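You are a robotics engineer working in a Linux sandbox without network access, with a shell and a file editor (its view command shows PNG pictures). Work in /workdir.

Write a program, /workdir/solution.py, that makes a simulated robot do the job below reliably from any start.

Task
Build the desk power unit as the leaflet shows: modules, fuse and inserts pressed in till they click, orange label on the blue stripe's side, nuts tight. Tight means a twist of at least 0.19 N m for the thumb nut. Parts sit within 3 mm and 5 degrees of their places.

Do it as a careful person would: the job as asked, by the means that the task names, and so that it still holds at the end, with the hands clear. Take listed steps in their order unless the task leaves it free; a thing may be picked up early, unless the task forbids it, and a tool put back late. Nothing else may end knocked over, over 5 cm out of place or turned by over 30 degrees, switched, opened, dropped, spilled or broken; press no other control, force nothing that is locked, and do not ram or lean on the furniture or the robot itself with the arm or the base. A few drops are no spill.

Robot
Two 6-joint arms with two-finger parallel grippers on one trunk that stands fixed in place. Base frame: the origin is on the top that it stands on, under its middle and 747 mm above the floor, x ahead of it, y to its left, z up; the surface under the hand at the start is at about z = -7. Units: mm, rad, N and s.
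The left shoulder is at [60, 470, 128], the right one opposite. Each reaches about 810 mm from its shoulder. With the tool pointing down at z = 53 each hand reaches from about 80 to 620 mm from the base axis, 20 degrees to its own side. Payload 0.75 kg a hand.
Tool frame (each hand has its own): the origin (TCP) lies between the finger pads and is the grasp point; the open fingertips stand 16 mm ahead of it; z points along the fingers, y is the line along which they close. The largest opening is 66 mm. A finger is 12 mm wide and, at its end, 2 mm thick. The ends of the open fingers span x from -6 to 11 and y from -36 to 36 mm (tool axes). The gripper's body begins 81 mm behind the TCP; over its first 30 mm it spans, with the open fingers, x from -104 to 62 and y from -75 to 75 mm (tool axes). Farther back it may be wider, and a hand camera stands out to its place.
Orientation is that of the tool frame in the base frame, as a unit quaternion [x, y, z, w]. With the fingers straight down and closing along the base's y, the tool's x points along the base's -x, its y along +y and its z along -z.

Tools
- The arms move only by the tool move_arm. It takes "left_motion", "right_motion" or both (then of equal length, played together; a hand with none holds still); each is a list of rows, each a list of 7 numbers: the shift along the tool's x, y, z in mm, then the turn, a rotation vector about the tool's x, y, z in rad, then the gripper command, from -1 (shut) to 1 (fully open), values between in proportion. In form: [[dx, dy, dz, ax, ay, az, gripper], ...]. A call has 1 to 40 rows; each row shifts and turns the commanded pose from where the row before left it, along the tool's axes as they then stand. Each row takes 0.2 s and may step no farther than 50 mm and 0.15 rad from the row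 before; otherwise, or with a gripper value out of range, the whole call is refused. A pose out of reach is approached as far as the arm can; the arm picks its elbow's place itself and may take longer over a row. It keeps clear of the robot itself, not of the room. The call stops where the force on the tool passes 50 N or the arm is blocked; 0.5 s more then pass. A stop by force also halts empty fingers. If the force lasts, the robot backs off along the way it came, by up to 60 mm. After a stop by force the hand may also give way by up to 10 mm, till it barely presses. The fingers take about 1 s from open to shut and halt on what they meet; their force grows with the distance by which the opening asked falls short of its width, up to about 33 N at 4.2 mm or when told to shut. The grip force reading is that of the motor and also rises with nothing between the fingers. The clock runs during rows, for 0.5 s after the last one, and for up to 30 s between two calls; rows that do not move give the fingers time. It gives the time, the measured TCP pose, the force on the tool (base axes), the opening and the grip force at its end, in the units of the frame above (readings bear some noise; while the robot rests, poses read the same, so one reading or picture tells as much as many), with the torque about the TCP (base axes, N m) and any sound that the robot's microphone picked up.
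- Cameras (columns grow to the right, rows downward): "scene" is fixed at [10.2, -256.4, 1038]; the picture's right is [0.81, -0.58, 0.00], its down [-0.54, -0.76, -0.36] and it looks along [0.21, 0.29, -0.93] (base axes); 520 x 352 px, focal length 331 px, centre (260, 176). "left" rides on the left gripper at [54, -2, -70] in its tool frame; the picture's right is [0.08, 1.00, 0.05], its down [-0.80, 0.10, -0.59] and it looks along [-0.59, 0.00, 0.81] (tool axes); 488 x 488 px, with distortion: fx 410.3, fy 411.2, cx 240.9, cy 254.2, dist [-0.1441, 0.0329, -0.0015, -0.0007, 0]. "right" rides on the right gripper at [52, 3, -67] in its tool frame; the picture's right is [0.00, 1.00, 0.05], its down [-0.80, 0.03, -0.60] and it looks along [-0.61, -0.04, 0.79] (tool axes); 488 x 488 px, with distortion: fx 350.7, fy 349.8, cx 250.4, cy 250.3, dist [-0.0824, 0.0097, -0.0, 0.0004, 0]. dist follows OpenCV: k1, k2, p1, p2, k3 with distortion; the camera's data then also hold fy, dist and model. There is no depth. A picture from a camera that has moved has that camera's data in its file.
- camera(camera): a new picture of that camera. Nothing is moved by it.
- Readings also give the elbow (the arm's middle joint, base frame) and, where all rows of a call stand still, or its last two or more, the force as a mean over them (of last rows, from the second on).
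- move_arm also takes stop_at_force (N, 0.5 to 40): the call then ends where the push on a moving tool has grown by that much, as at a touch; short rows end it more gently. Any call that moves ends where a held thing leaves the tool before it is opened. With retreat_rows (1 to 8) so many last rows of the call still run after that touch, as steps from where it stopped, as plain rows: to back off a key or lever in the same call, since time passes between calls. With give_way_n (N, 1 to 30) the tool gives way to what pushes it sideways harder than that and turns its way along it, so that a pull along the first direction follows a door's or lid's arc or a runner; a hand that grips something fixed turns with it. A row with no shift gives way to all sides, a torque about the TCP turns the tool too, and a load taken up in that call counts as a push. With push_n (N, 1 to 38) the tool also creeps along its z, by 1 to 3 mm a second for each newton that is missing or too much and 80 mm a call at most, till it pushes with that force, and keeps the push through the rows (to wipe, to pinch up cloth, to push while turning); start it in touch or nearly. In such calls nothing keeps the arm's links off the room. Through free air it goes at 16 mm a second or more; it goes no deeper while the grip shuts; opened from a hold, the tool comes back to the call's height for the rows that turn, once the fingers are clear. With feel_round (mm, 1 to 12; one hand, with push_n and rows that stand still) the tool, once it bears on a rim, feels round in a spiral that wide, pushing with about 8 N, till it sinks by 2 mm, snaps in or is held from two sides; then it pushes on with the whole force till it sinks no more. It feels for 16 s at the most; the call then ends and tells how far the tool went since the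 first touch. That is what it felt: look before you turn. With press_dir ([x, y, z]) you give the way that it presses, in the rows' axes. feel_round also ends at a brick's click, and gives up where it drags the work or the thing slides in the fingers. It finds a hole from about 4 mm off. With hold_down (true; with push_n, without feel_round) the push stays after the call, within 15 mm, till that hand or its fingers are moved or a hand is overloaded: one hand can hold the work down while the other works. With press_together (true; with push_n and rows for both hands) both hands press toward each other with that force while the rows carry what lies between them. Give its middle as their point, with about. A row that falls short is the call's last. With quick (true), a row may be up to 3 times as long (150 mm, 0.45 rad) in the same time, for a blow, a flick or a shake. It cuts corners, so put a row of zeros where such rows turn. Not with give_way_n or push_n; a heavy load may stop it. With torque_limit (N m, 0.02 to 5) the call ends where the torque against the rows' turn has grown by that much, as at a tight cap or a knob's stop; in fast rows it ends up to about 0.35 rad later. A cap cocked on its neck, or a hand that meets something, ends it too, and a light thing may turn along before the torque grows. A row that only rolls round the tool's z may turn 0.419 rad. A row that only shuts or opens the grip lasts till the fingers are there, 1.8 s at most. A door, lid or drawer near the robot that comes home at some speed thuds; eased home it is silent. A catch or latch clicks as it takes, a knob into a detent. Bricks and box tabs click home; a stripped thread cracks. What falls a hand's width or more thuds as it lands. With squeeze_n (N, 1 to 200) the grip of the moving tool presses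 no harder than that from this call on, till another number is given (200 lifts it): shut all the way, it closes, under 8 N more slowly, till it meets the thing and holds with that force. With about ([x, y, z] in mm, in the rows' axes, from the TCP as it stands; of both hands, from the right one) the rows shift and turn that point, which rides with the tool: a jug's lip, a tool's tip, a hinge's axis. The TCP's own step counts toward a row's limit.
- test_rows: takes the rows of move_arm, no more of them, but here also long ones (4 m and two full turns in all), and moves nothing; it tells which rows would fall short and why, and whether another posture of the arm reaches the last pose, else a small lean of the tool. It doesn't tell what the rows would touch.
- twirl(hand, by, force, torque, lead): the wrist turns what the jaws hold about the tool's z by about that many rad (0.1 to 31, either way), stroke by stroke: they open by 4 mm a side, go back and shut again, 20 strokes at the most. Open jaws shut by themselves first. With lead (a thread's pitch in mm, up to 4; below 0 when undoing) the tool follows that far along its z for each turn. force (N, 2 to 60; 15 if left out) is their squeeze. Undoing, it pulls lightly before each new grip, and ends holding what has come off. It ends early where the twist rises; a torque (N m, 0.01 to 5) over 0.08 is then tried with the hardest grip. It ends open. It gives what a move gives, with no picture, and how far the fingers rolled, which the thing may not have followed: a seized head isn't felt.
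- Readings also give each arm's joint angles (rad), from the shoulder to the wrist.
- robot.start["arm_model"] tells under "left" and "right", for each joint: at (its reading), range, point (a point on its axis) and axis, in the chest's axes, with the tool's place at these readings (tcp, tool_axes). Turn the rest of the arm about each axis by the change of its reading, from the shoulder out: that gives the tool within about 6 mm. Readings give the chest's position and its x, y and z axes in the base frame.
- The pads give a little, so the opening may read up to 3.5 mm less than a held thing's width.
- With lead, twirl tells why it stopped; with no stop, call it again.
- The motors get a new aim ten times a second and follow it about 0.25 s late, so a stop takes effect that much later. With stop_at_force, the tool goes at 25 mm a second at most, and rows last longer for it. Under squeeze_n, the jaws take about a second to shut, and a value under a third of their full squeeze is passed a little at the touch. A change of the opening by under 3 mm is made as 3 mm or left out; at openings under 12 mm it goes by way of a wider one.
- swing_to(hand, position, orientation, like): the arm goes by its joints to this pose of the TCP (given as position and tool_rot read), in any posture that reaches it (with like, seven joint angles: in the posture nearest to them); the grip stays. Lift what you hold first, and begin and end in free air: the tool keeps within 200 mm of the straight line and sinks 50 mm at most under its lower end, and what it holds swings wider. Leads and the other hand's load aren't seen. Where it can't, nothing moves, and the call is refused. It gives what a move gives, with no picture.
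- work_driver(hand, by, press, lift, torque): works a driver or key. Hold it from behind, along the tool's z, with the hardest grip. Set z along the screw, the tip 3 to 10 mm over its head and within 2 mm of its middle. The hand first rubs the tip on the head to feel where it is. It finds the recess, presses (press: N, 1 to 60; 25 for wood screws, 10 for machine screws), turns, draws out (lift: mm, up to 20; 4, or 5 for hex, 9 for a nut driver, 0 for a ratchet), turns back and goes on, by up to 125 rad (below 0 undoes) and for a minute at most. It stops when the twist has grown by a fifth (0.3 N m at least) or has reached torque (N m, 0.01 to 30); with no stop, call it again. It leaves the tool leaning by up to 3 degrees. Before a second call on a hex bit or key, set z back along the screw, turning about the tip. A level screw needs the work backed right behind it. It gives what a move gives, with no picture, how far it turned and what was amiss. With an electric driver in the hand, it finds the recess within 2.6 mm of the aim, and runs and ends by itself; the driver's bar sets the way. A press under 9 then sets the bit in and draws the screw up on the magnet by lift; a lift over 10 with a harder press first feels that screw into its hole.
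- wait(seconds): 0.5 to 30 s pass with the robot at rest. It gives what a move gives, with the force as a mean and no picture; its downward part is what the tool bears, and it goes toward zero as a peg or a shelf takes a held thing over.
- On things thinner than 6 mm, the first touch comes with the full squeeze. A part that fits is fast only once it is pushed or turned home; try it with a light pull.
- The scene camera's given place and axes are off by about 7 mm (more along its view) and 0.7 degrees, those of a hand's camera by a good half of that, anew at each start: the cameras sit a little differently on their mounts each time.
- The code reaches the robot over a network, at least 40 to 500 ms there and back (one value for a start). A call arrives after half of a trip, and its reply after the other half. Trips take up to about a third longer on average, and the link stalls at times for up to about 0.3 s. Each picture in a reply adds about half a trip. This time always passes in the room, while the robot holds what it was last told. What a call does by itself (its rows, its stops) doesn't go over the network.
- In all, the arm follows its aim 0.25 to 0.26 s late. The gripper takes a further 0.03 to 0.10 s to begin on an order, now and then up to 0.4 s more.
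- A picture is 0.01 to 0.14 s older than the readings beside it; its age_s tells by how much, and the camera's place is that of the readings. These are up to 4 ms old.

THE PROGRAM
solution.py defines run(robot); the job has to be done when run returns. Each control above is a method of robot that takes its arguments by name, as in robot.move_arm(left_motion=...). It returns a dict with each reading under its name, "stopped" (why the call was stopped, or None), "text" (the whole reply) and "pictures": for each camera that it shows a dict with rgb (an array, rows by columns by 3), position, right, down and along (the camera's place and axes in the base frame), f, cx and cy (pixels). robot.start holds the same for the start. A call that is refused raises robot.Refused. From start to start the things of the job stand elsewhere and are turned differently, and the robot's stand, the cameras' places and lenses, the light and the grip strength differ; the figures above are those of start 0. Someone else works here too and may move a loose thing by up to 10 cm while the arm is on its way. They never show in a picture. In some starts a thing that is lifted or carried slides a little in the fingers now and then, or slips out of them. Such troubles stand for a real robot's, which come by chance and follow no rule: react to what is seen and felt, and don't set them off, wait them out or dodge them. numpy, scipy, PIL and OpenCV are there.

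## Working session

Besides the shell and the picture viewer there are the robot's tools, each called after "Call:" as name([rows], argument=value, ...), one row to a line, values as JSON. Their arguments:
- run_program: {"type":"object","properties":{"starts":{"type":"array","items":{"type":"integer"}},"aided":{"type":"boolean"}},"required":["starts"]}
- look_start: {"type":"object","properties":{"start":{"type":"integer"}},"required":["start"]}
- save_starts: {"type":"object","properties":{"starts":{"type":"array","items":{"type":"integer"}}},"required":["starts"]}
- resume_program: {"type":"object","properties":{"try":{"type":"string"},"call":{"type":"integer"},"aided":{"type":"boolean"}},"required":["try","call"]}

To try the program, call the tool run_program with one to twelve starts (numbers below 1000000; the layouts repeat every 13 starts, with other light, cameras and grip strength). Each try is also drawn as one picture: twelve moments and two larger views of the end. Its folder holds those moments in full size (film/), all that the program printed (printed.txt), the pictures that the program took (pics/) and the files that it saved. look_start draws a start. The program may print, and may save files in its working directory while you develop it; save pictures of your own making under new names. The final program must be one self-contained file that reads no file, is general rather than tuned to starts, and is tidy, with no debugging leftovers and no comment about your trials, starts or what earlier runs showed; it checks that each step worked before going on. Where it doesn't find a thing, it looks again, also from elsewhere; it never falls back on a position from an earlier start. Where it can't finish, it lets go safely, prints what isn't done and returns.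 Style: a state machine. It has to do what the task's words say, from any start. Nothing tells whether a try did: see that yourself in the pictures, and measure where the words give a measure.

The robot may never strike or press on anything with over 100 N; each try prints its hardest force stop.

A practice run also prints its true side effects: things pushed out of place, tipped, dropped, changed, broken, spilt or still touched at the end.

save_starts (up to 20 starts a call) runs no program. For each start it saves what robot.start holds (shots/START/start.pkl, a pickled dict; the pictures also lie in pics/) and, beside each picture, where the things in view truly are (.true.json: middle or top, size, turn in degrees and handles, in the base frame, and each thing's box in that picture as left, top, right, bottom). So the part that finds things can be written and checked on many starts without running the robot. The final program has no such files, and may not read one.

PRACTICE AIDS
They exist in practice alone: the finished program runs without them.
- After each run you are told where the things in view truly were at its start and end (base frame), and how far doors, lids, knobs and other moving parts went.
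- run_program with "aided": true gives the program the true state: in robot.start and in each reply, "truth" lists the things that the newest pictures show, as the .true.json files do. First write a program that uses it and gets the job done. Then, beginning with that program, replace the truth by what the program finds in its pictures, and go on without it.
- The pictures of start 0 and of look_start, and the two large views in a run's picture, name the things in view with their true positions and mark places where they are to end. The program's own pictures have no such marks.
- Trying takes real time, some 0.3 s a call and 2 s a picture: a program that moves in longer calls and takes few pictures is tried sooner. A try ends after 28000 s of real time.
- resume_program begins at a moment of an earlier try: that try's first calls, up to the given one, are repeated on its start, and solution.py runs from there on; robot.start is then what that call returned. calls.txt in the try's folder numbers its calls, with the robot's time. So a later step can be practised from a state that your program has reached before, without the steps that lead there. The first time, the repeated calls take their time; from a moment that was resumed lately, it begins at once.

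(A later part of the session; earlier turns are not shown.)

Call:
run_program(starts=[0], aided=true)

```text
start 0: the program ran to its end; ended at 28 s after 29 calls; force stops 0; side effects: none; picture: runs/003_start0/film.png
truly, at the start (base frame, mm): socket trough middle [366.0, -21.0, 25.0], turned -91.0 degrees; cover frame middle [276.0, -41.0, -1.0], turned -90.0 degrees; switch module middle [433.0, 171.0, 16.0], turned -51.0 degrees; fuse module middle [340.0, 400.0, 15.0], turned 49.0 degrees; socket module middle [239.0, 330.0, 15.0], turned 171.0 degrees; socket module middle [141.0, -7.0, 15.0], turned 27.0 degrees; data module middle [155.0, 222.0, 15.0], turned -85.0 degrees; charger module middle [95.0, -87.0, 15.0], turned -168.0 degrees; fuse carrier middle [443.0, -106.0, 2.0], turned -71.0 degrees; network insert middle [250.0, -279.0, 2.0], turned 4.0 degrees; network insert middle [454.0, -342.0, 2.0], turned -122.0 degrees; thumb nut middle [532.0, 267.0, 0.0], turned -74.0 degrees; thumb nut middle [73.0, -252.0, 0.0], turned -60.0 degrees; parts holder middle [412.0, -261.0, 1.0], turned -124.0 degrees; leaflet middle [616.0, 27.0, 121.0], turned -90.0 degrees
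truly, at the end (base frame, mm): socket trough middle [311.0, 105.0, 25.0], turned -80.0 degrees; cover frame middle [264.0, -39.0, -1.0], turned -85.0 degrees; switch module middle [433.0, 171.0, 16.0], turned -51.0 degrees; fuse module middle [340.0, 400.0, 15.0], turned 49.0 degrees; socket module middle [239.0, 330.0, 15.0], turned 171.0 degrees; socket module middle [141.0, -7.0, 15.0], turned 27.0 degrees; data module middle [155.0, 222.0, 15.0], turned -85.0 degrees; charger module middle [95.0, -87.0, 15.0], turned -168.0 degrees; fuse carrier middle [443.0, -106.0, 2.0], turned -71.0 degrees; network insert middle [250.0, -279.0, 2.0], turned 4.0 degrees; network insert middle [454.0, -342.0, 2.0], turned -122.0 degrees; thumb nut middle [532.0, 267.0, 0.0], turned -74.0 degrees; thumb nut middle [73.0, -252.0, 0.0], turned -60.0 degrees; parts holder middle [412.0, -261.0, 1.0], turned -124.0 degrees; two-way radio middle [599.0, 486.0, 79.0], turned -41.0 degrees; number zero tile middle [267.0, 881.0, 33.0], turned -89.0 degrees
/workdir/runs/003_start0 ['.link', 'solution.py', 'printed.txt', 'pics'] True 2
['Refused', 'start']
still 0.8 [327.2, 129.6, 216.2]
still 1.6 [327.2, 129.6, 216.2]
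still 2.4 [327.2, 129.6, 216.2]
time: 2.4
left_position: [327.2, 129.6, 216.2]
left_tool_rot: [0.003, 1.0, 0.005, -0.005]
left_contact_force: [0.1, -1.1, -0.3]
left_mean force: [0.25, -0.85, 0.02]
left_ft_torque: [0.01, -0.1, 0.0]
left_finger_gap: 66.0
left_gripper_force: 0.3
left_joint angles: [0.904, 0.265, 0.0, 1.26, 0.003, 1.632, 0.899]
left_elbow: [144.1, 363.3, 401.9]
right_position: [336.8, -101.2, 215.5]
right_tool_rot: [-0.002, 1.0, -0.007, -0.004]
right_contact_force: [-3.9, -5.1, -4.2]
right_mean force: [-3.44, -4.68, -3.55]
right_ft_torque: [0.15, -0.17, -0.02]
right_finger_gap: 66.0
right_gripper_force: 0.1
right_joint angles: [0.927, 0.379, 0.0, 1.091, 0.0, 1.689, 0.923]
right_elbow: [160.0, -337.0, 384.8]
left joints allow a turn about the tool's z of: [3.84, -2.094]
chest position: [0.0, 0.0, 127.9]
chest axes: [[1.0, 0.0, 0.0], [0.0, 1.0, 0.0], [0.0, 0.0, 1.0]]
right t 5.0 real 1.12 err [ 1.4  0.8 -0.6] [ 0.23  0.23 -0.11] None [] [6.8, 3.5, 3.4]
left t 6.8 real 0.87 err [-4.7  5.5 -5.1] [ 0.06  1.4  -0.22] None [] [-3.3, 7.0, -3.1]
still 7.6 [395.7, 32.7, 296.7]
still 8.4 [395.7, 32.7, 296.7]
0.4147975444793701 taken ['stopped', 'text', 'taken', 'truth', 'pictures']
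left t 10.5 real 0.96 err [ -2.1   8.7 -11.7] [0.05 1.65 0.25] None [] [-5.6, 4.1, -1.6]
left t 12.1 real 0.66 err [ -2.1   3.7 -14.3] [ 0.36  2.23 -0.02] None [] [9.1, -8.9, 2.3]
left t 13.4 real 0.53 err [ -5.8   3.9 -12.3] [0.58 2.34 0.04] None [] [7.5, -9.2, -0.4]
left t 15.5 real 0.86 err [-40.4  47.1 -58. ] [-0.11  1.29 -0.03] None [] [-3.1, 3.6, -0.5]
left t 17.1 real 0.70 err [-44.9  46.4 -67.9] [ 0.97  2.34 -0.09] None [] [8.7, -11.3, 0.8]
left t 18.4 real 0.61 err [-45.8  46.3 -64.8] [1.06 2.09 0.05] None [] [6.7, -9.9, -2.2]
left t 20.4 real 0.86 err [ -89.3  100.3 -118.3] [ 0.06  1.04 -0.22] None [] [-1.4, 1.3, 0.7]
left t 22.0 real 0.73 err [ -91.9   99.5 -131.1] [ 1.12  2.09 -0.18] None [] [7.6, -14.1, -1.6]
left t 23.4 real 0.77 err [-62.8 101.9 -82.8] [-0.99 -2.52 -2.05] None [] [12.9, -10.7, 21.1]
left t 27.6 real 2.75 err [ -91.1  100.4 -115.6] [-1.03  0.46  0.  ] None [] [5.3, -0.9, 1.0]
left hand would fall short: row 1 (row 1: the arm is stretched; short by 282.0 mm and 0.0 rad; no clear posture reaches the last pose from here)
```

```bash
cd /workdir; ls runs/003_start0 runs/003_start0/pics; cat runs/003_start0/calls.txt | cut -c1-200 | head -12; cat > mont.py <<'E'
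import sys,cv2,numpy as np
def mont(files,out,cols=3,scale=1,rot=True,gain=True):
    ims=[]
    for f in files:
        im=cv2.imread(f) if isinstance(f,str) else f
        if rot and im.shape[0]==im.shape[1]: im=im[::-1,::-1].copy()
        if gain: im=np.clip(im.astype(float)*245/np.percentile(im,99.5),0,255).astype(np.uint8)
        im=cv2.resize(im,None,fx=scale,fy=scale,interpolation=cv2.INTER_CUBIC if scale>1 else cv2.INTER_AREA)
        if isinstance(f,str): cv2.putText(im,f.split('/')[-1][:-4],(3,14),0,.5,(0,255,255),1)
        ims.append(im)
    h=max(i.shape[0] for i in ims);w=max(i.shape[1] for i in ims)
    ims=[cv2.copyMakeBorder(i,0,h-i.shape[0],0,w-i.shape[1],0) for i in ims]
    while len(ims)%cols: ims.append(ims[0]*0)
    cv2.imwrite(out,np.vstack([np.hstack(ims[i:i+cols]) for i in range(0,len(ims),cols)]))
if __name__=='__main__':
    mont(sys.argv[3:],'v/m.png',int(sys.argv[1]),float(sys.argv[2]))
E
python3 mont.py 2 1.7 $(ls runs/003_start0/pics/*left.png | sed -n 2,5p)
```

```text
runs/003_start0:
calls.txt
film
film.png
pics
printed.txt
solution.py

runs/003_start0/pics:
000_left.json
000_left.png
000_right.json
000_right.png
000_scene.json
000_scene.png
009_left.json
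009_left.png
012_left.json
012_left.png
014_left.json
014_left.png
016_left.json
016_left.png
018_left.json
018_left.png
021_left.json
021_left.png
023_left.json
023_left.png
025_left.json
025_left.png
028_left.json
028_left.png
030_left.json
030_left.png
033_scene.json
033_scene.png
1 0.8 s move_arm
2 1.6 s move_arm
3 2.4 s move_arm
4 5.0 s move_arm
5 6.8 s move_arm
6 7.6 s move_arm
7 8.4 s move_arm
8 8.5 s camera
9 10.5 s move_arm
10 10.6 s camera
11 12.1 s move_arm
12 12.2 s camera
```

View /workdir/v/m.png

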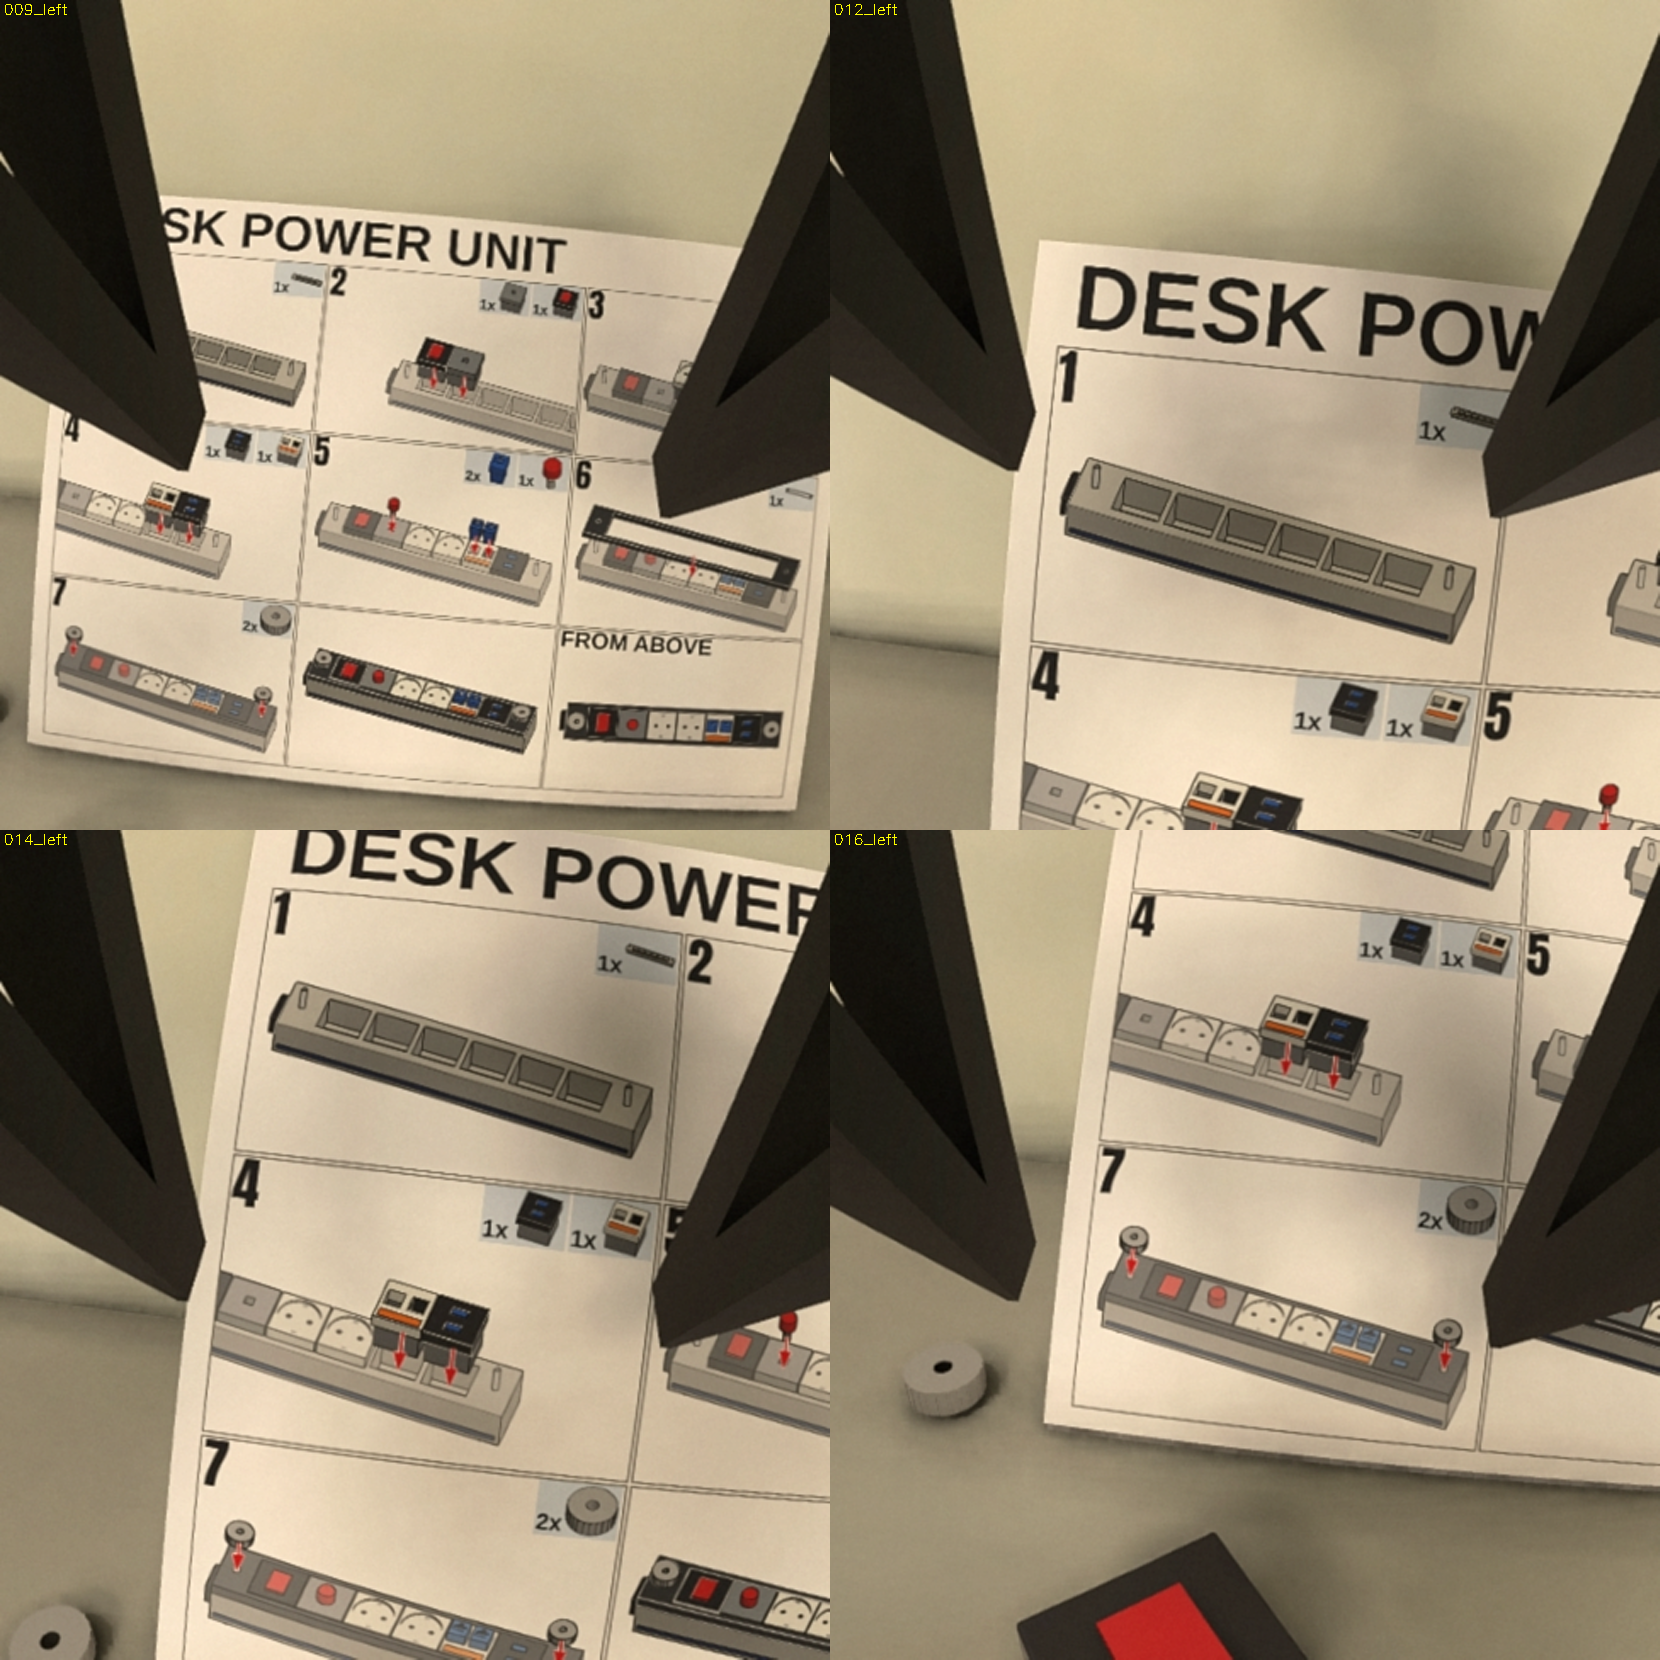

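```bash
cd /workdir; cat > util.py <<'E'
import json,pickle,numpy as np,cv2
def truth(s):
    out=[]
    for c in('scene','left','right'):
        for t in json.load(open(f'shots/{s}/pics/000_{c}.true.json'))['things']:
            if not any(o['name']==t['name'] and np.allclose(o['centre'],t['centre'],atol=3) for o in out): out.append(t)
    return out
def start(s): return pickle.load(open(f'shots/{s}/start.pkl','rb'))
def proj(p,X):
    X=np.asarray(X,float)
    R=np.array([p['right'],p['down'],p['along']])
    c=(X-np.array(p['position']))@R.T
    x,y=c[...,0]/c[...,2],c[...,1]/c[...,2]
    d=p.get('dist')
    if d is not None:
        r=x*x+y*y;k=1+d[0]*r+d[1]*r*r
        x,y=x*k+2*d[2]*x*y+d[3]*(r+2*x*x),y*k+d[2]*(r+2*y*y)+2*d[3]*x*y
    return np.stack([x*p['f']+p['cx'],y*p.get('fy',p['f'])+p['cy']],-1)
E
cat > /tmp/l.py <<'E'
import sys; sys.path.insert(0,'/workdir')
from util import *
from mont import mont
ims=[]
for s in range(20):
    T=truth(s);st=start(s)
    L=[t for t in T if t['name']=='leaflet'][0]
    a=np.radians(L['yaw']);u=np.array([np.cos(a),np.sin(a),0]);w=np.array([-np.sin(a),np.cos(a),0])*L['size'][1]+[0,0,L['size'][2]]
    U,V=np.meshgrid(np.linspace(-.55,.55,380),np.linspace(.5,-.55,280))
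    X=np.array(L['centre'])+U[...,None]*u*L['size'][0]+V[...,None]*w
    q=proj(st['pictures']['scene'],X).astype(np.float32)
    ims.append(cv2.remap(st['pictures']['scene']['rgb'][:,:,::-1],q[...,0],q[...,1],cv2.INTER_CUBIC))
    if s<13:
        print(s,' | '.join('%s %d,%d,%d%s'%(''.join(w[:3] for w in t['name'].split()),*t['centre'][:2],t['yaw'],' t%d'%t['tilt'] if t['tilt'] else '') for t in T),'L=',T[0]['size'][0],'z',T[0]['foot_top_z'][0])
mont(ims,'v/m.png',4,1,rot=False)
E
python3 /tmp/l.py
```

```text
0 soctro 366,-21,-91 | covfra 276,-41,-90 | swimod 433,171,-51 | fusmod 340,400,49 | socmod 239,330,171 | socmod 141,-7,27 | datmod 155,222,-85 | chamod 95,-87,-168 | fuscar 443,-106,-71 t91 | netins 250,-279,4 t85 | netins 454,-342,-122 t85 | thunut 532,267,-74 | thunut 73,-252,-60 | parhol 412,-261,-124 t180 | lea 616,27,-90 L= 347.0 z -7.0
1 soctro 427,7,-99 | covfra 216,0,-119 | swimod 465,-270,165 | fusmod 441,230,-78 | socmod 267,-435,-131 | socmod 300,440,-33 | datmod 343,343,153 | chamod 323,272,-155 | fuscar 76,247,6 t91 | netins 177,-227,-117 t85 | netins 186,-355,-103 t85 | thunut 148,-331,-19 | thunut 585,-292,-132 | parhol 387,-292,-88 | lea 596,-23,-97 L= 367.0 z -5.0
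2 soctro 371,-12,-98 | covfra 266,-129,-96 | swimod 351,347,29 | fusmod 342,-515,67 | socmod 310,258,-93 | socmod 464,58,133 | datmod 121,108,161 | chamod 579,-255,-129 | fuscar 473,-67,-62 t91 | netins 187,22,0 t85 | netins 164,-212,-138 t85 | thunut 245,387,100 | thunut 505,-197,169 | parhol 366,-372,-146 | lea 632,33,-96 L= 373.0 z -2.0
3 soctro 361,-25,-105 | covfra 156,6,-107 | swimod 354,237,137 | fusmod 516,251,-67 | socmod 172,-244,78 | socmod 253,-332,-50 | datmod 424,302,67 | chamod 419,399,28 | fuscar 426,-189,59 t91 | netins 203,219,-45 t85 | netins 370,-251,122 t85 | thunut 442,0,119 | thunut 199,-412,-56 | lea 589,-17,-95 | parhol 342,-378,-110 t90 | tworad 641,436,52 t90 L= 356.0 z -6.0
4 soctro 340,14,-92 | covfra 190,61,88 | swimod 236,-183,-170 | fusmod 413,254,34 | socmod 434,337,-147 | socmod 184,-339,-63 | datmod 104,298,-140 | fuscar 483,-267,-6 t76 | netins 289,-404,131 t85 | netins 298,-318,-7 t85 | thunut 342,486,-161 | lea 542,20,-100 | parhol 386,-369,-56 L= 332.0 z -9.0
5 soctro 368,-6,91 | covfra 266,139,-89 | swimod 506,265,29 | fusmod 66,-231,-170 | socmod 572,319,-79 | socmod 250,-184,29 | datmod 161,298,-130 | chamod 295,513,131 | fuscar 326,-260,-98 t91 | netins 478,-352,23 t85 | netins 442,157,133 t85 | thunut 450,-12,-77 | thunut 189,-223,-162 | lea 582,-16,-91 | parhol 393,-342,-83 t90 L= 353.0 z -5.0
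6 soctro 369,24,-82 | covfra 193,-66,134 | swimod 209,-287,-102 | fusmod 432,171,12 | socmod 199,159,-7 | socmod 214,-390,59 | datmod 337,324,118 | chamod 263,358,-9 | fuscar 522,-288,-105 t91 | netins 645,-210,5 t85 | netins 333,-385,-166 t85 | thunut 401,449,67 | thunut 317,-233,29 | lea 601,63,-85 | parhol 443,-267,-93 L= 336.0 z -8.0
7 soctro 354,-49,-95 | covfra 265,-2,-102 | swimod 546,375,59 | fusmod 456,213,2 | socmod 185,151,-50 | socmod 301,367,138 | datmod 112,-220,-100 | chamod 241,-345,75 | fuscar 452,-121,-153 t91 | netins 401,-208,-119 t85 | netins 173,-48,95 t85 | thunut 485,270,-8 | thunut 413,-286,-13 | lea 616,52,-96 | parhol 351,-373,-116 L= 359.0 z -7.0
8 soctro 319,35,90 | covfra 165,48,88 | swimod 167,276,100 | fusmod 395,349,141 | socmod 179,-182,-166 | socmod 452,279,72 | datmod 433,174,-33 | chamod 254,-221,-7 | fuscar 384,-152,-124 t91 | netins 407,-102,-87 t85 | netins 456,-293,17 t85 | thunut 302,319,59 | thunut 130,-319,-131 | lea 582,-33,-93 | parhol 378,-350,-88 L= 335.0 z -10.0
9 soctro 368,-6,-94 | covfra 192,7,87 | swimod 275,287,89 | fusmod 425,298,84 | socmod 435,378,-157 | socmod 445,-189,162 | datmod 494,-283,177 | chamod 316,413,114 | fuscar 462,-25,-48 t91 | netins 159,-336,-35 t85 | netins 429,-261,151 t85 | thunut 521,292,-61 | thunut 270,-339,93 | parhol 407,-350,-72 | lea 618,-14,-92 L= 375.0 z -5.0
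10 soctro 350,30,-93 | covfra 247,4,-97 | swimod 496,365,-151 | fusmod 461,25,61 | socmod 152,-254,-34 | socmod 461,285,-170 | datmod 292,-262,144 | chamod 217,304,82 | fuscar 368,-198,-155 t91 | netins 321,-212,-9 t85 | netins 86,-67,62 t85 | thunut 429,367,-120 | thunut 533,-250,-12 | parhol 394,-342,-94 | lea 629,13,-95 L= 351.0 z -10.0
11 soctro 367,-63,-96 | covfra 183,-51,-88 | swimod 219,-389,9 | fusmod 252,192,-175 | socmod 354,300,121 | socmod 283,15,35 | datmod 554,227,118 | chamod 202,-527,85 | fuscar 270,-314,-59 t91 | netins 430,-356,-17 t85 | netins 421,-170,55 t85 | thunut 460,5,77 | thunut 448,-275,52 | parhol 337,-421,-74 | lea 615,-91,-93 L= 376.0 z -3.0
12 soctro 331,52,-90 | covfra 240,53,-88 | swimod 302,-254,162 | fusmod 487,444,-162 | socmod 134,-93,-133 | socmod 470,353,80 | datmod 290,359,-62 | chamod 354,488,-119 | fuscar 471,-330,-98 t91 | netins 414,18,-30 t85 | netins 466,-380,105 t85 | thunut 141,119,-35 | thunut 324,-391,119 | lea 563,-41,-85 | parhol 398,-295,-106 L= 365.0 z -9.0
```

View /workdir/v/m.png

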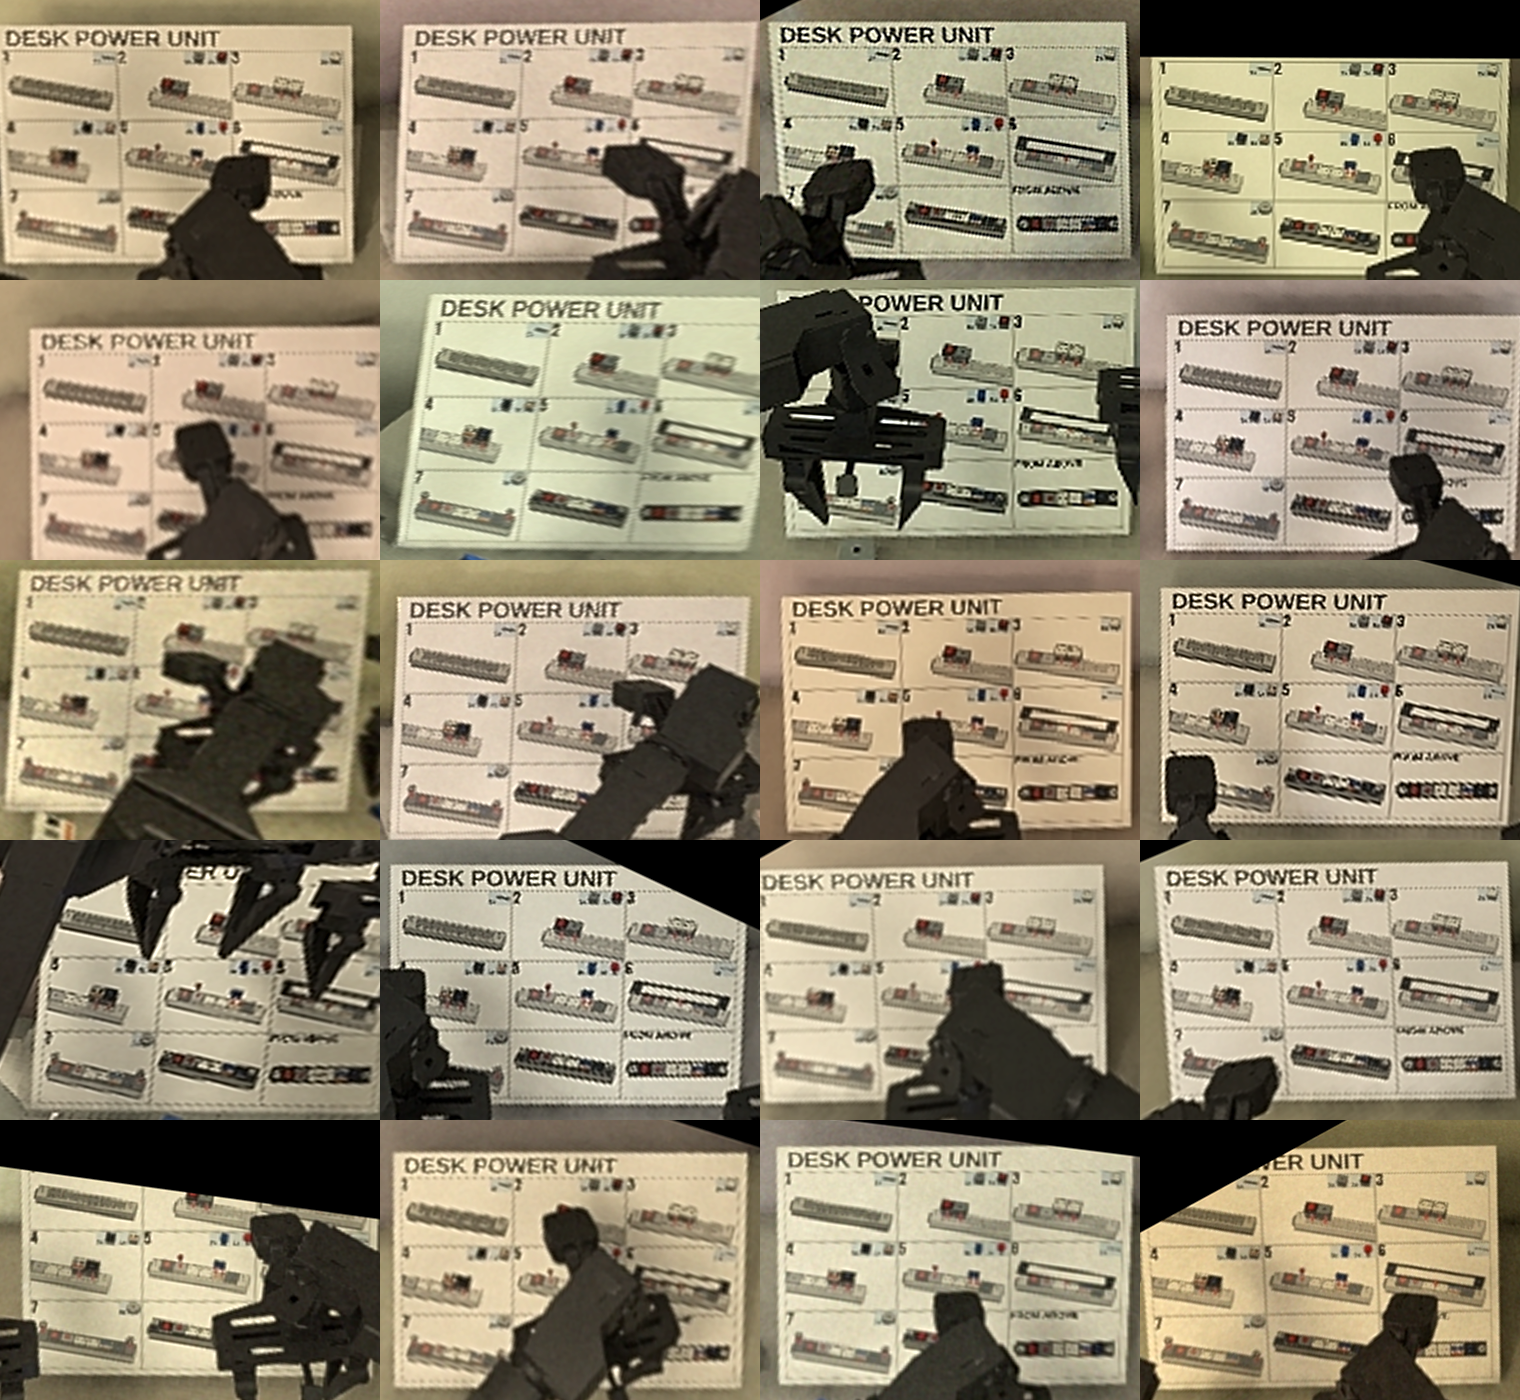

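```bash
cd /workdir
cat > kin.py <<'E'
import numpy as np
from scipy.spatial.transform import Rotation as Rot
def Rx(a): c,s=np.cos(a),np.sin(a); return np.array([[1,0,0],[0,c,-s],[0,s,c]])
def Ry(a): c,s=np.cos(a),np.sin(a); return np.array([[c,0,s],[0,1,0],[-s,0,c]])
def Rz(a): c,s=np.cos(a),np.sin(a); return np.array([[c,-s,0],[s,c,0],[0,0,1]])
L1,L2,L3,BEND=305.85,300.,199.7,0.19595
SIDE={'left':-1,'right':1}
def shoulder(h): return np.array([60,-470.*SIDE[h],128.])
LO=np.array([-3.05,-1.815,.035,-3.05,-1.83,-3.05]);HI=np.array([3.05,1.22,3.1,3.05,2.199,3.05])
def fk(h,q):
    s=SIDE[h];R=Rz(s*q[0])
    p=shoulder(h)+R@Ry(q[1]+BEND)[:,2]*L1
    R=R@Ry(q[1]+q[2]);p=p+R[:,2]*L2
    R=R@Rz(s*q[3])@Ry(q[4])@Rz(s*q[5])
    return p+R[:,2]*L3,R
def ik(h,p,R):
    s=SIDE[h];w=p-R[:,2]*L3-shoulder(h)
    r=np.hypot(w[0],w[1]);d=np.hypot(r,w[2])
    if d>L1+L2-1: return None
    e=np.arccos((d*d-L1*L1-L2*L2)/(2*L1*L2))
    a=np.arctan2(r,w[2])-np.arctan2(L2*np.sin(e),L1+L2*np.cos(e))
    y=np.arctan2(w[1],w[0])
    M=(Rz(y)@Ry(a+e)).T@R
    return np.array([s*y,a-BEND,e+BEND,s*np.arctan2(M[1,2],M[0,2]),np.arccos(M[2,2]),s*np.arctan2(M[2,1],-M[2,0])])
def joints(r,h): return np.delete(np.array(r[h+'_joint angles']),2)
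def pose(r,h): return np.array(r[h+'_position']),Rot.from_quat(r[h+'_tool_rot']).as_matrix()
DOWN=np.array([[-1,0,0],[0,1,0],[0,0,-1.]])
E
cat > ex.py <<'E'
# exploration helpers
import pickle,time
from kin import *
class Log:
    def __init__(s,robot): s.r=robot;s.start=robot.start;s.Refused=robot.Refused;s.f=open('log.pkl','wb');s.put('start',{},robot.start)
    def put(s,n,k,r):
        import cv2
        r=dict(r);r['pictures']={c:{**p,'rgb':cv2.imencode('.png',p['rgb'])[1]} for c,p in r.get('pictures',{}).items()}
        pickle.dump((n,k,r),s.f);s.f.flush()
    def note(s,*a): pickle.dump(('note',a,{}),s.f)
    def __getattr__(s,n):
        def f(**k):
            r=getattr(s.r,n)(**k);s.put(n,k,r);return r
        return f
def load(d):
    import cv2
    out=[];f=open(d+'/log.pkl','rb')
    while True:
        try: x=pickle.load(f)
        except Exception: return out
        for p in x[2].get('pictures',{}).values(): p['rgb']=cv2.imdecode(p['rgb'],1)
        out.append(x)
class Arm:
    def __init__(s,robot,h):
        s.robot=robot;s.h=h;s.r=robot.start;s.cmd=pose(s.r,h);s.g=1
    def play(s,poses,g=None,**k):
        if g is not None: s.g=g
        rows=[];p,R=s.cmd
        for q,Q in poses:
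            rows.append([float(x) for x in [*(R.T@(q-p)),*Rot.from_matrix(R.T@Q).as_rotvec(),s.g]]);p,R=q,Q
        for i in range(0,len(rows),40):
            s.r=s.robot.move_arm(**{s.h+'_motion':rows[i:i+40]},**k)
            if s.r['stopped']: print('STOP',s.r['stopped']);break
        s.cmd=(p,R);s.robot.note('cmd',s.h,p,R)
        return s.r
    def line(s,p1,R1=None,g=None,step=30,astep=.13,rest=0,**k):
        p0,R0=s.cmd;p1=np.array(p1,float)
        if R1 is None: R1=R0
        rv=Rot.from_matrix(R0.T@R1).as_rotvec()
        n=int(max(1,np.ceil(np.linalg.norm(p1-p0)/step),np.ceil(np.linalg.norm(rv)/astep)))
        P=[(p0+(p1-p0)*t,R0@Rot.from_rotvec(rv*t).as_matrix()) for t in np.arange(1,n+1)/n]
        return s.play(P+P[-1:]*rest,g,**k)
    def ok(s,p,R):
        q=ik(s.h,np.array(p,float),R)
        return q is not None and (q>LO+.05).all() and (q<HI-.05).all() and q[2]>.55
    def joint(s,p,R,g=None,rest=0):
        q0=ik(s.h,*s.cmd);q1=ik(s.h,np.array(p,float),R)
        n=1
        while True:
            P=[fk(s.h,q0+(q1-q0)*t) for t in np.arange(n+1)/n]
            if all(np.linalg.norm(a[0]-b[0])<40 and Rot.from_matrix(a[1].T@b[1]).magnitude()<.145 for a,b in zip(P,P[1:])): break
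            n+=1
        return s.play(P[1:]+P[-1:]*rest,g)
    def pose(s): return pose(s.r,s.h)
    def q(s): return joints(s.r,s.h)
    def pic(s): return s.robot.camera(camera=s.h)
E
cat > solution.py <<'E'
import sys; sys.path.insert(0,'/workdir')
from ex import *
def run(robot):
    robot=Log(robot)
    A={h:Arm(robot,h) for h in('left','right')}
    T=robot.start['truth']
    print(type(T),T[:1] if isinstance(T,list) else list(T))
    if isinstance(T,dict): T=T.get('things') or T['scene']
    park={'left':([300,470,250],DOWN),'right':([300,-470,250],DOWN)}
    for h in A: A[h].joint(*park[h])
    robot.camera(camera='scene')
    for h in A:
      a=A[h]
      for t in T:
        c=np.array(t['centre'])
        if (c[1]>0)!=(h=='left') or t['name'] in('leaflet','parts holder'): continue
        d=c-shoulder(h);y0=np.arctan2(d[1],d[0])
        cs=[c] if t['size'][0]<200 else [c+[0,-140,0]]
        for c in cs:
            z=t['foot_top_z'][1]+45
            a.joint([*c[:2],170],Rz(y0-2.36)@DOWN)
            for dy in (-2.36,-.79,.79,2.36):
                R=Rz(y0+dy)@DOWN
                p=np.array([*c[:2],z])+R[:,0]*20
                a.joint(p,R,rest=1)
                robot.note('pic',t['name'])
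                a.pic()
            a.line([*c[:2],170])
      a.joint(*park[h])
E
```

```text
(no output)
```

Call:
run_program(starts=[0], aided=true)

```text
start 0: the program ran to its end; ended at 262 s after 135 calls; force stops 0; side effects: none; picture: runs/004_start0/film.png
truly, at the start (base frame, mm): socket trough middle [366.0, -21.0, 25.0], turned -91.0 degrees; cover frame middle [276.0, -41.0, -1.0], turned -90.0 degrees; switch module middle [433.0, 171.0, 16.0], turned -51.0 degrees; fuse module middle [340.0, 400.0, 15.0], turned 49.0 degrees; socket module middle [239.0, 330.0, 15.0], turned 171.0 degrees; socket module middle [141.0, -7.0, 15.0], turned 27.0 degrees; data module middle [155.0, 222.0, 15.0], turned -85.0 degrees; charger module middle [95.0, -87.0, 15.0], turned -168.0 degrees; fuse carrier middle [443.0, -106.0, 2.0], turned -71.0 degrees; network insert middle [250.0, -279.0, 2.0], turned 4.0 degrees; network insert middle [454.0, -342.0, 2.0], turned -122.0 degrees; thumb nut middle [532.0, 267.0, 0.0], turned -74.0 degrees; thumb nut middle [73.0, -252.0, 0.0], turned -60.0 degrees; parts holder middle [412.0, -261.0, 1.0], turned -124.0 degrees; leaflet middle [616.0, 27.0, 121.0], turned -90.0 degrees
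truly, at the end (base frame, mm): socket trough middle [366.0, -21.0, 25.0], turned -91.0 degrees; cover frame middle [276.0, -41.0, -1.0], turned -90.0 degrees; switch module middle [433.0, 171.0, 16.0], turned -51.0 degrees; fuse module middle [340.0, 400.0, 15.0], turned 49.0 degrees; socket module middle [239.0, 330.0, 15.0], turned 171.0 degrees; socket module middle [141.0, -7.0, 15.0], turned 27.0 degrees; data module middle [155.0, 222.0, 15.0], turned -85.0 degrees; charger module middle [95.0, -87.0, 15.0], turned -168.0 degrees; fuse carrier middle [443.0, -106.0, 2.0], turned -71.0 degrees; network insert middle [250.0, -279.0, 2.0], turned 4.0 degrees; network insert middle [454.0, -342.0, 2.0], turned -122.0 degrees; thumb nut middle [532.0, 267.0, 0.0], turned -74.0 degrees; thumb nut middle [73.0, -252.0, 0.0], turned -60.0 degrees; parts holder middle [412.0, -261.0, 1.0], turned -124.0 degrees; two-way radio middle [599.0, 486.0, 79.0], turned -41.0 degrees
<class 'list'> [{'name': 'socket trough', 'centre': [366.0, -21.0, 25.0], 'size': [347.0, 57.0, 64.0], 'yaw': -91.0, 'tilt': 0, 'foot_top_z': [-7.0, 57.0]}]
```

```bash
cd /workdir; cat > /tmp/a.py <<'E'
import sys; sys.path.insert(0,'/workdir')
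from ex import *
from mont import mont
L=load('runs/004_start0')
G={}
E={'left':[],'right':[]}
for n,k,r in L:
    if n=='note' and k[0]=='pic': name=k[1]
    if n=='camera' and k['camera']!='scene': G.setdefault(name,[]).append(r['pictures'][k['camera']]['rgb'][:,:,::-1])
    if n=='move_arm':
        last=r
    if n=='note' and k[0]=='cmd':
        h=k[1];q=joints(last,h);p,R=pose(last,h);p2,R2=fk(h,q)
        E[h].append([*(p2-p),*np.degrees(Rot.from_matrix(R2@R.T).as_rotvec()),*np.degrees(q-ik(h,k[2],k[3]))])
np.set_printoptions(precision=2,suppress=True,linewidth=150)
for h in E:
    e=np.array(E[h]);print(h,e.mean(0),e.std(0),sep='\n');print(e[:14,6:])
pickle.dump(G,open('/tmp/G.pkl','wb'))
print({k:len(v) for k,v in G.items()})
c=lambda l:[i[40:340,94:394] for i in l]
mont(c(G['switch module']+G['fuse module']+G['socket module'][:4]+G['data module']+G['charger module']),'v/m.png',4,1.15)
c=lambda l:[i[90:290,144:344] for i in l]
mont(c(G['fuse carrier']+G['network insert']+G['thumb nut'][:4]),'v/m2.png',4,1.8)
E
python3 /tmp/a.py
```

```text
left
[ 0.02  0.02  0.11 -0.02 -0.02 -0.06 -0.1   0.11  0.19  0.31 -0.16 -0.07]
[0.33 0.27 0.23 0.07 0.08 0.07 0.24 0.64 0.45 0.4  0.29 0.36]
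[[-0.92  0.28  0.15  0.69 -0.06 -0.69]
 [-0.33 -1.02  1.48  0.29 -0.27 -0.17]
 [-0.06 -0.77  0.22  0.29  0.   -0.02]
 [-0.06  1.07 -0.1   0.29 -0.03 -0.37]
 [-0.19  0.95  0.02  0.29  0.03 -0.09]
 [-0.13 -0.54  0.56  0.11 -0.51 -0.26]
 [ 0.07  0.93  1.08  0.11 -0.9   0.06]
 [-0.23  0.77 -0.33  0.69 -0.08 -0.17]
 [-0.09 -0.42 -0.48  0.92  0.4  -0.43]
 [-0.07  0.31  0.1   0.8   0.01 -0.76]
 [-0.1   0.31  0.1   0.8  -0.1  -0.44]
 [-0.08 -0.53  0.5   0.92  0.12 -0.77]
 [-0.63  0.54  0.59  0.92 -0.54 -0.52]
 [-0.33 -0.06 -0.16  0.29 -0.39 -0.  ]]
right
[-0.01 -0.02 -0.04  0.   -0.    0.05  0.02  0.27 -0.09 -0.07 -0.   -0.01]
[0.22 0.25 0.29 0.07 0.07 0.06 0.2  0.73 0.59 0.53 0.41 0.39]
[[-0.69  0.5  -0.37  0.57  0.46 -0.57]
 [-0.07 -0.51  0.25  0.52  0.11 -0.5 ]
 [-0.29 -0.74 -0.12  0.29  0.01 -0.26]
 [ 0.08  1.12 -0.76  0.17  0.35  0.  ]
 [ 0.27 -0.17  0.42  0.17 -0.11  0.42]
 [-0.13 -0.51  0.23  0.11 -0.22  0.48]
 [-0.07  0.92  0.6   0.11 -0.4  -0.04]
 [-0.11  0.61 -0.36  0.    0.11 -0.15]
 [ 0.07 -0.66 -0.46  0.    0.46  0.14]
 [ 0.15  0.75 -0.54  0.11  0.39  0.17]
 [ 0.18 -0.37  0.45 -0.11  0.06  0.43]
 [ 0.01 -0.5   0.26  0.11 -0.02 -0.02]
 [ 0.06  0.61  0.68  0.11 -0.57  0.08]
 [ 0.02 -0.6   0.55 -0.29 -0.26 -0.11]]
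{'switch module': 4, 'fuse module': 4, 'socket module': 8, 'data module': 4, 'thumb nut': 8, 'socket trough': 4, 'cover frame': 4, 'charger module': 4, 'fuse carrier': 4, 'network insert': 8}
```

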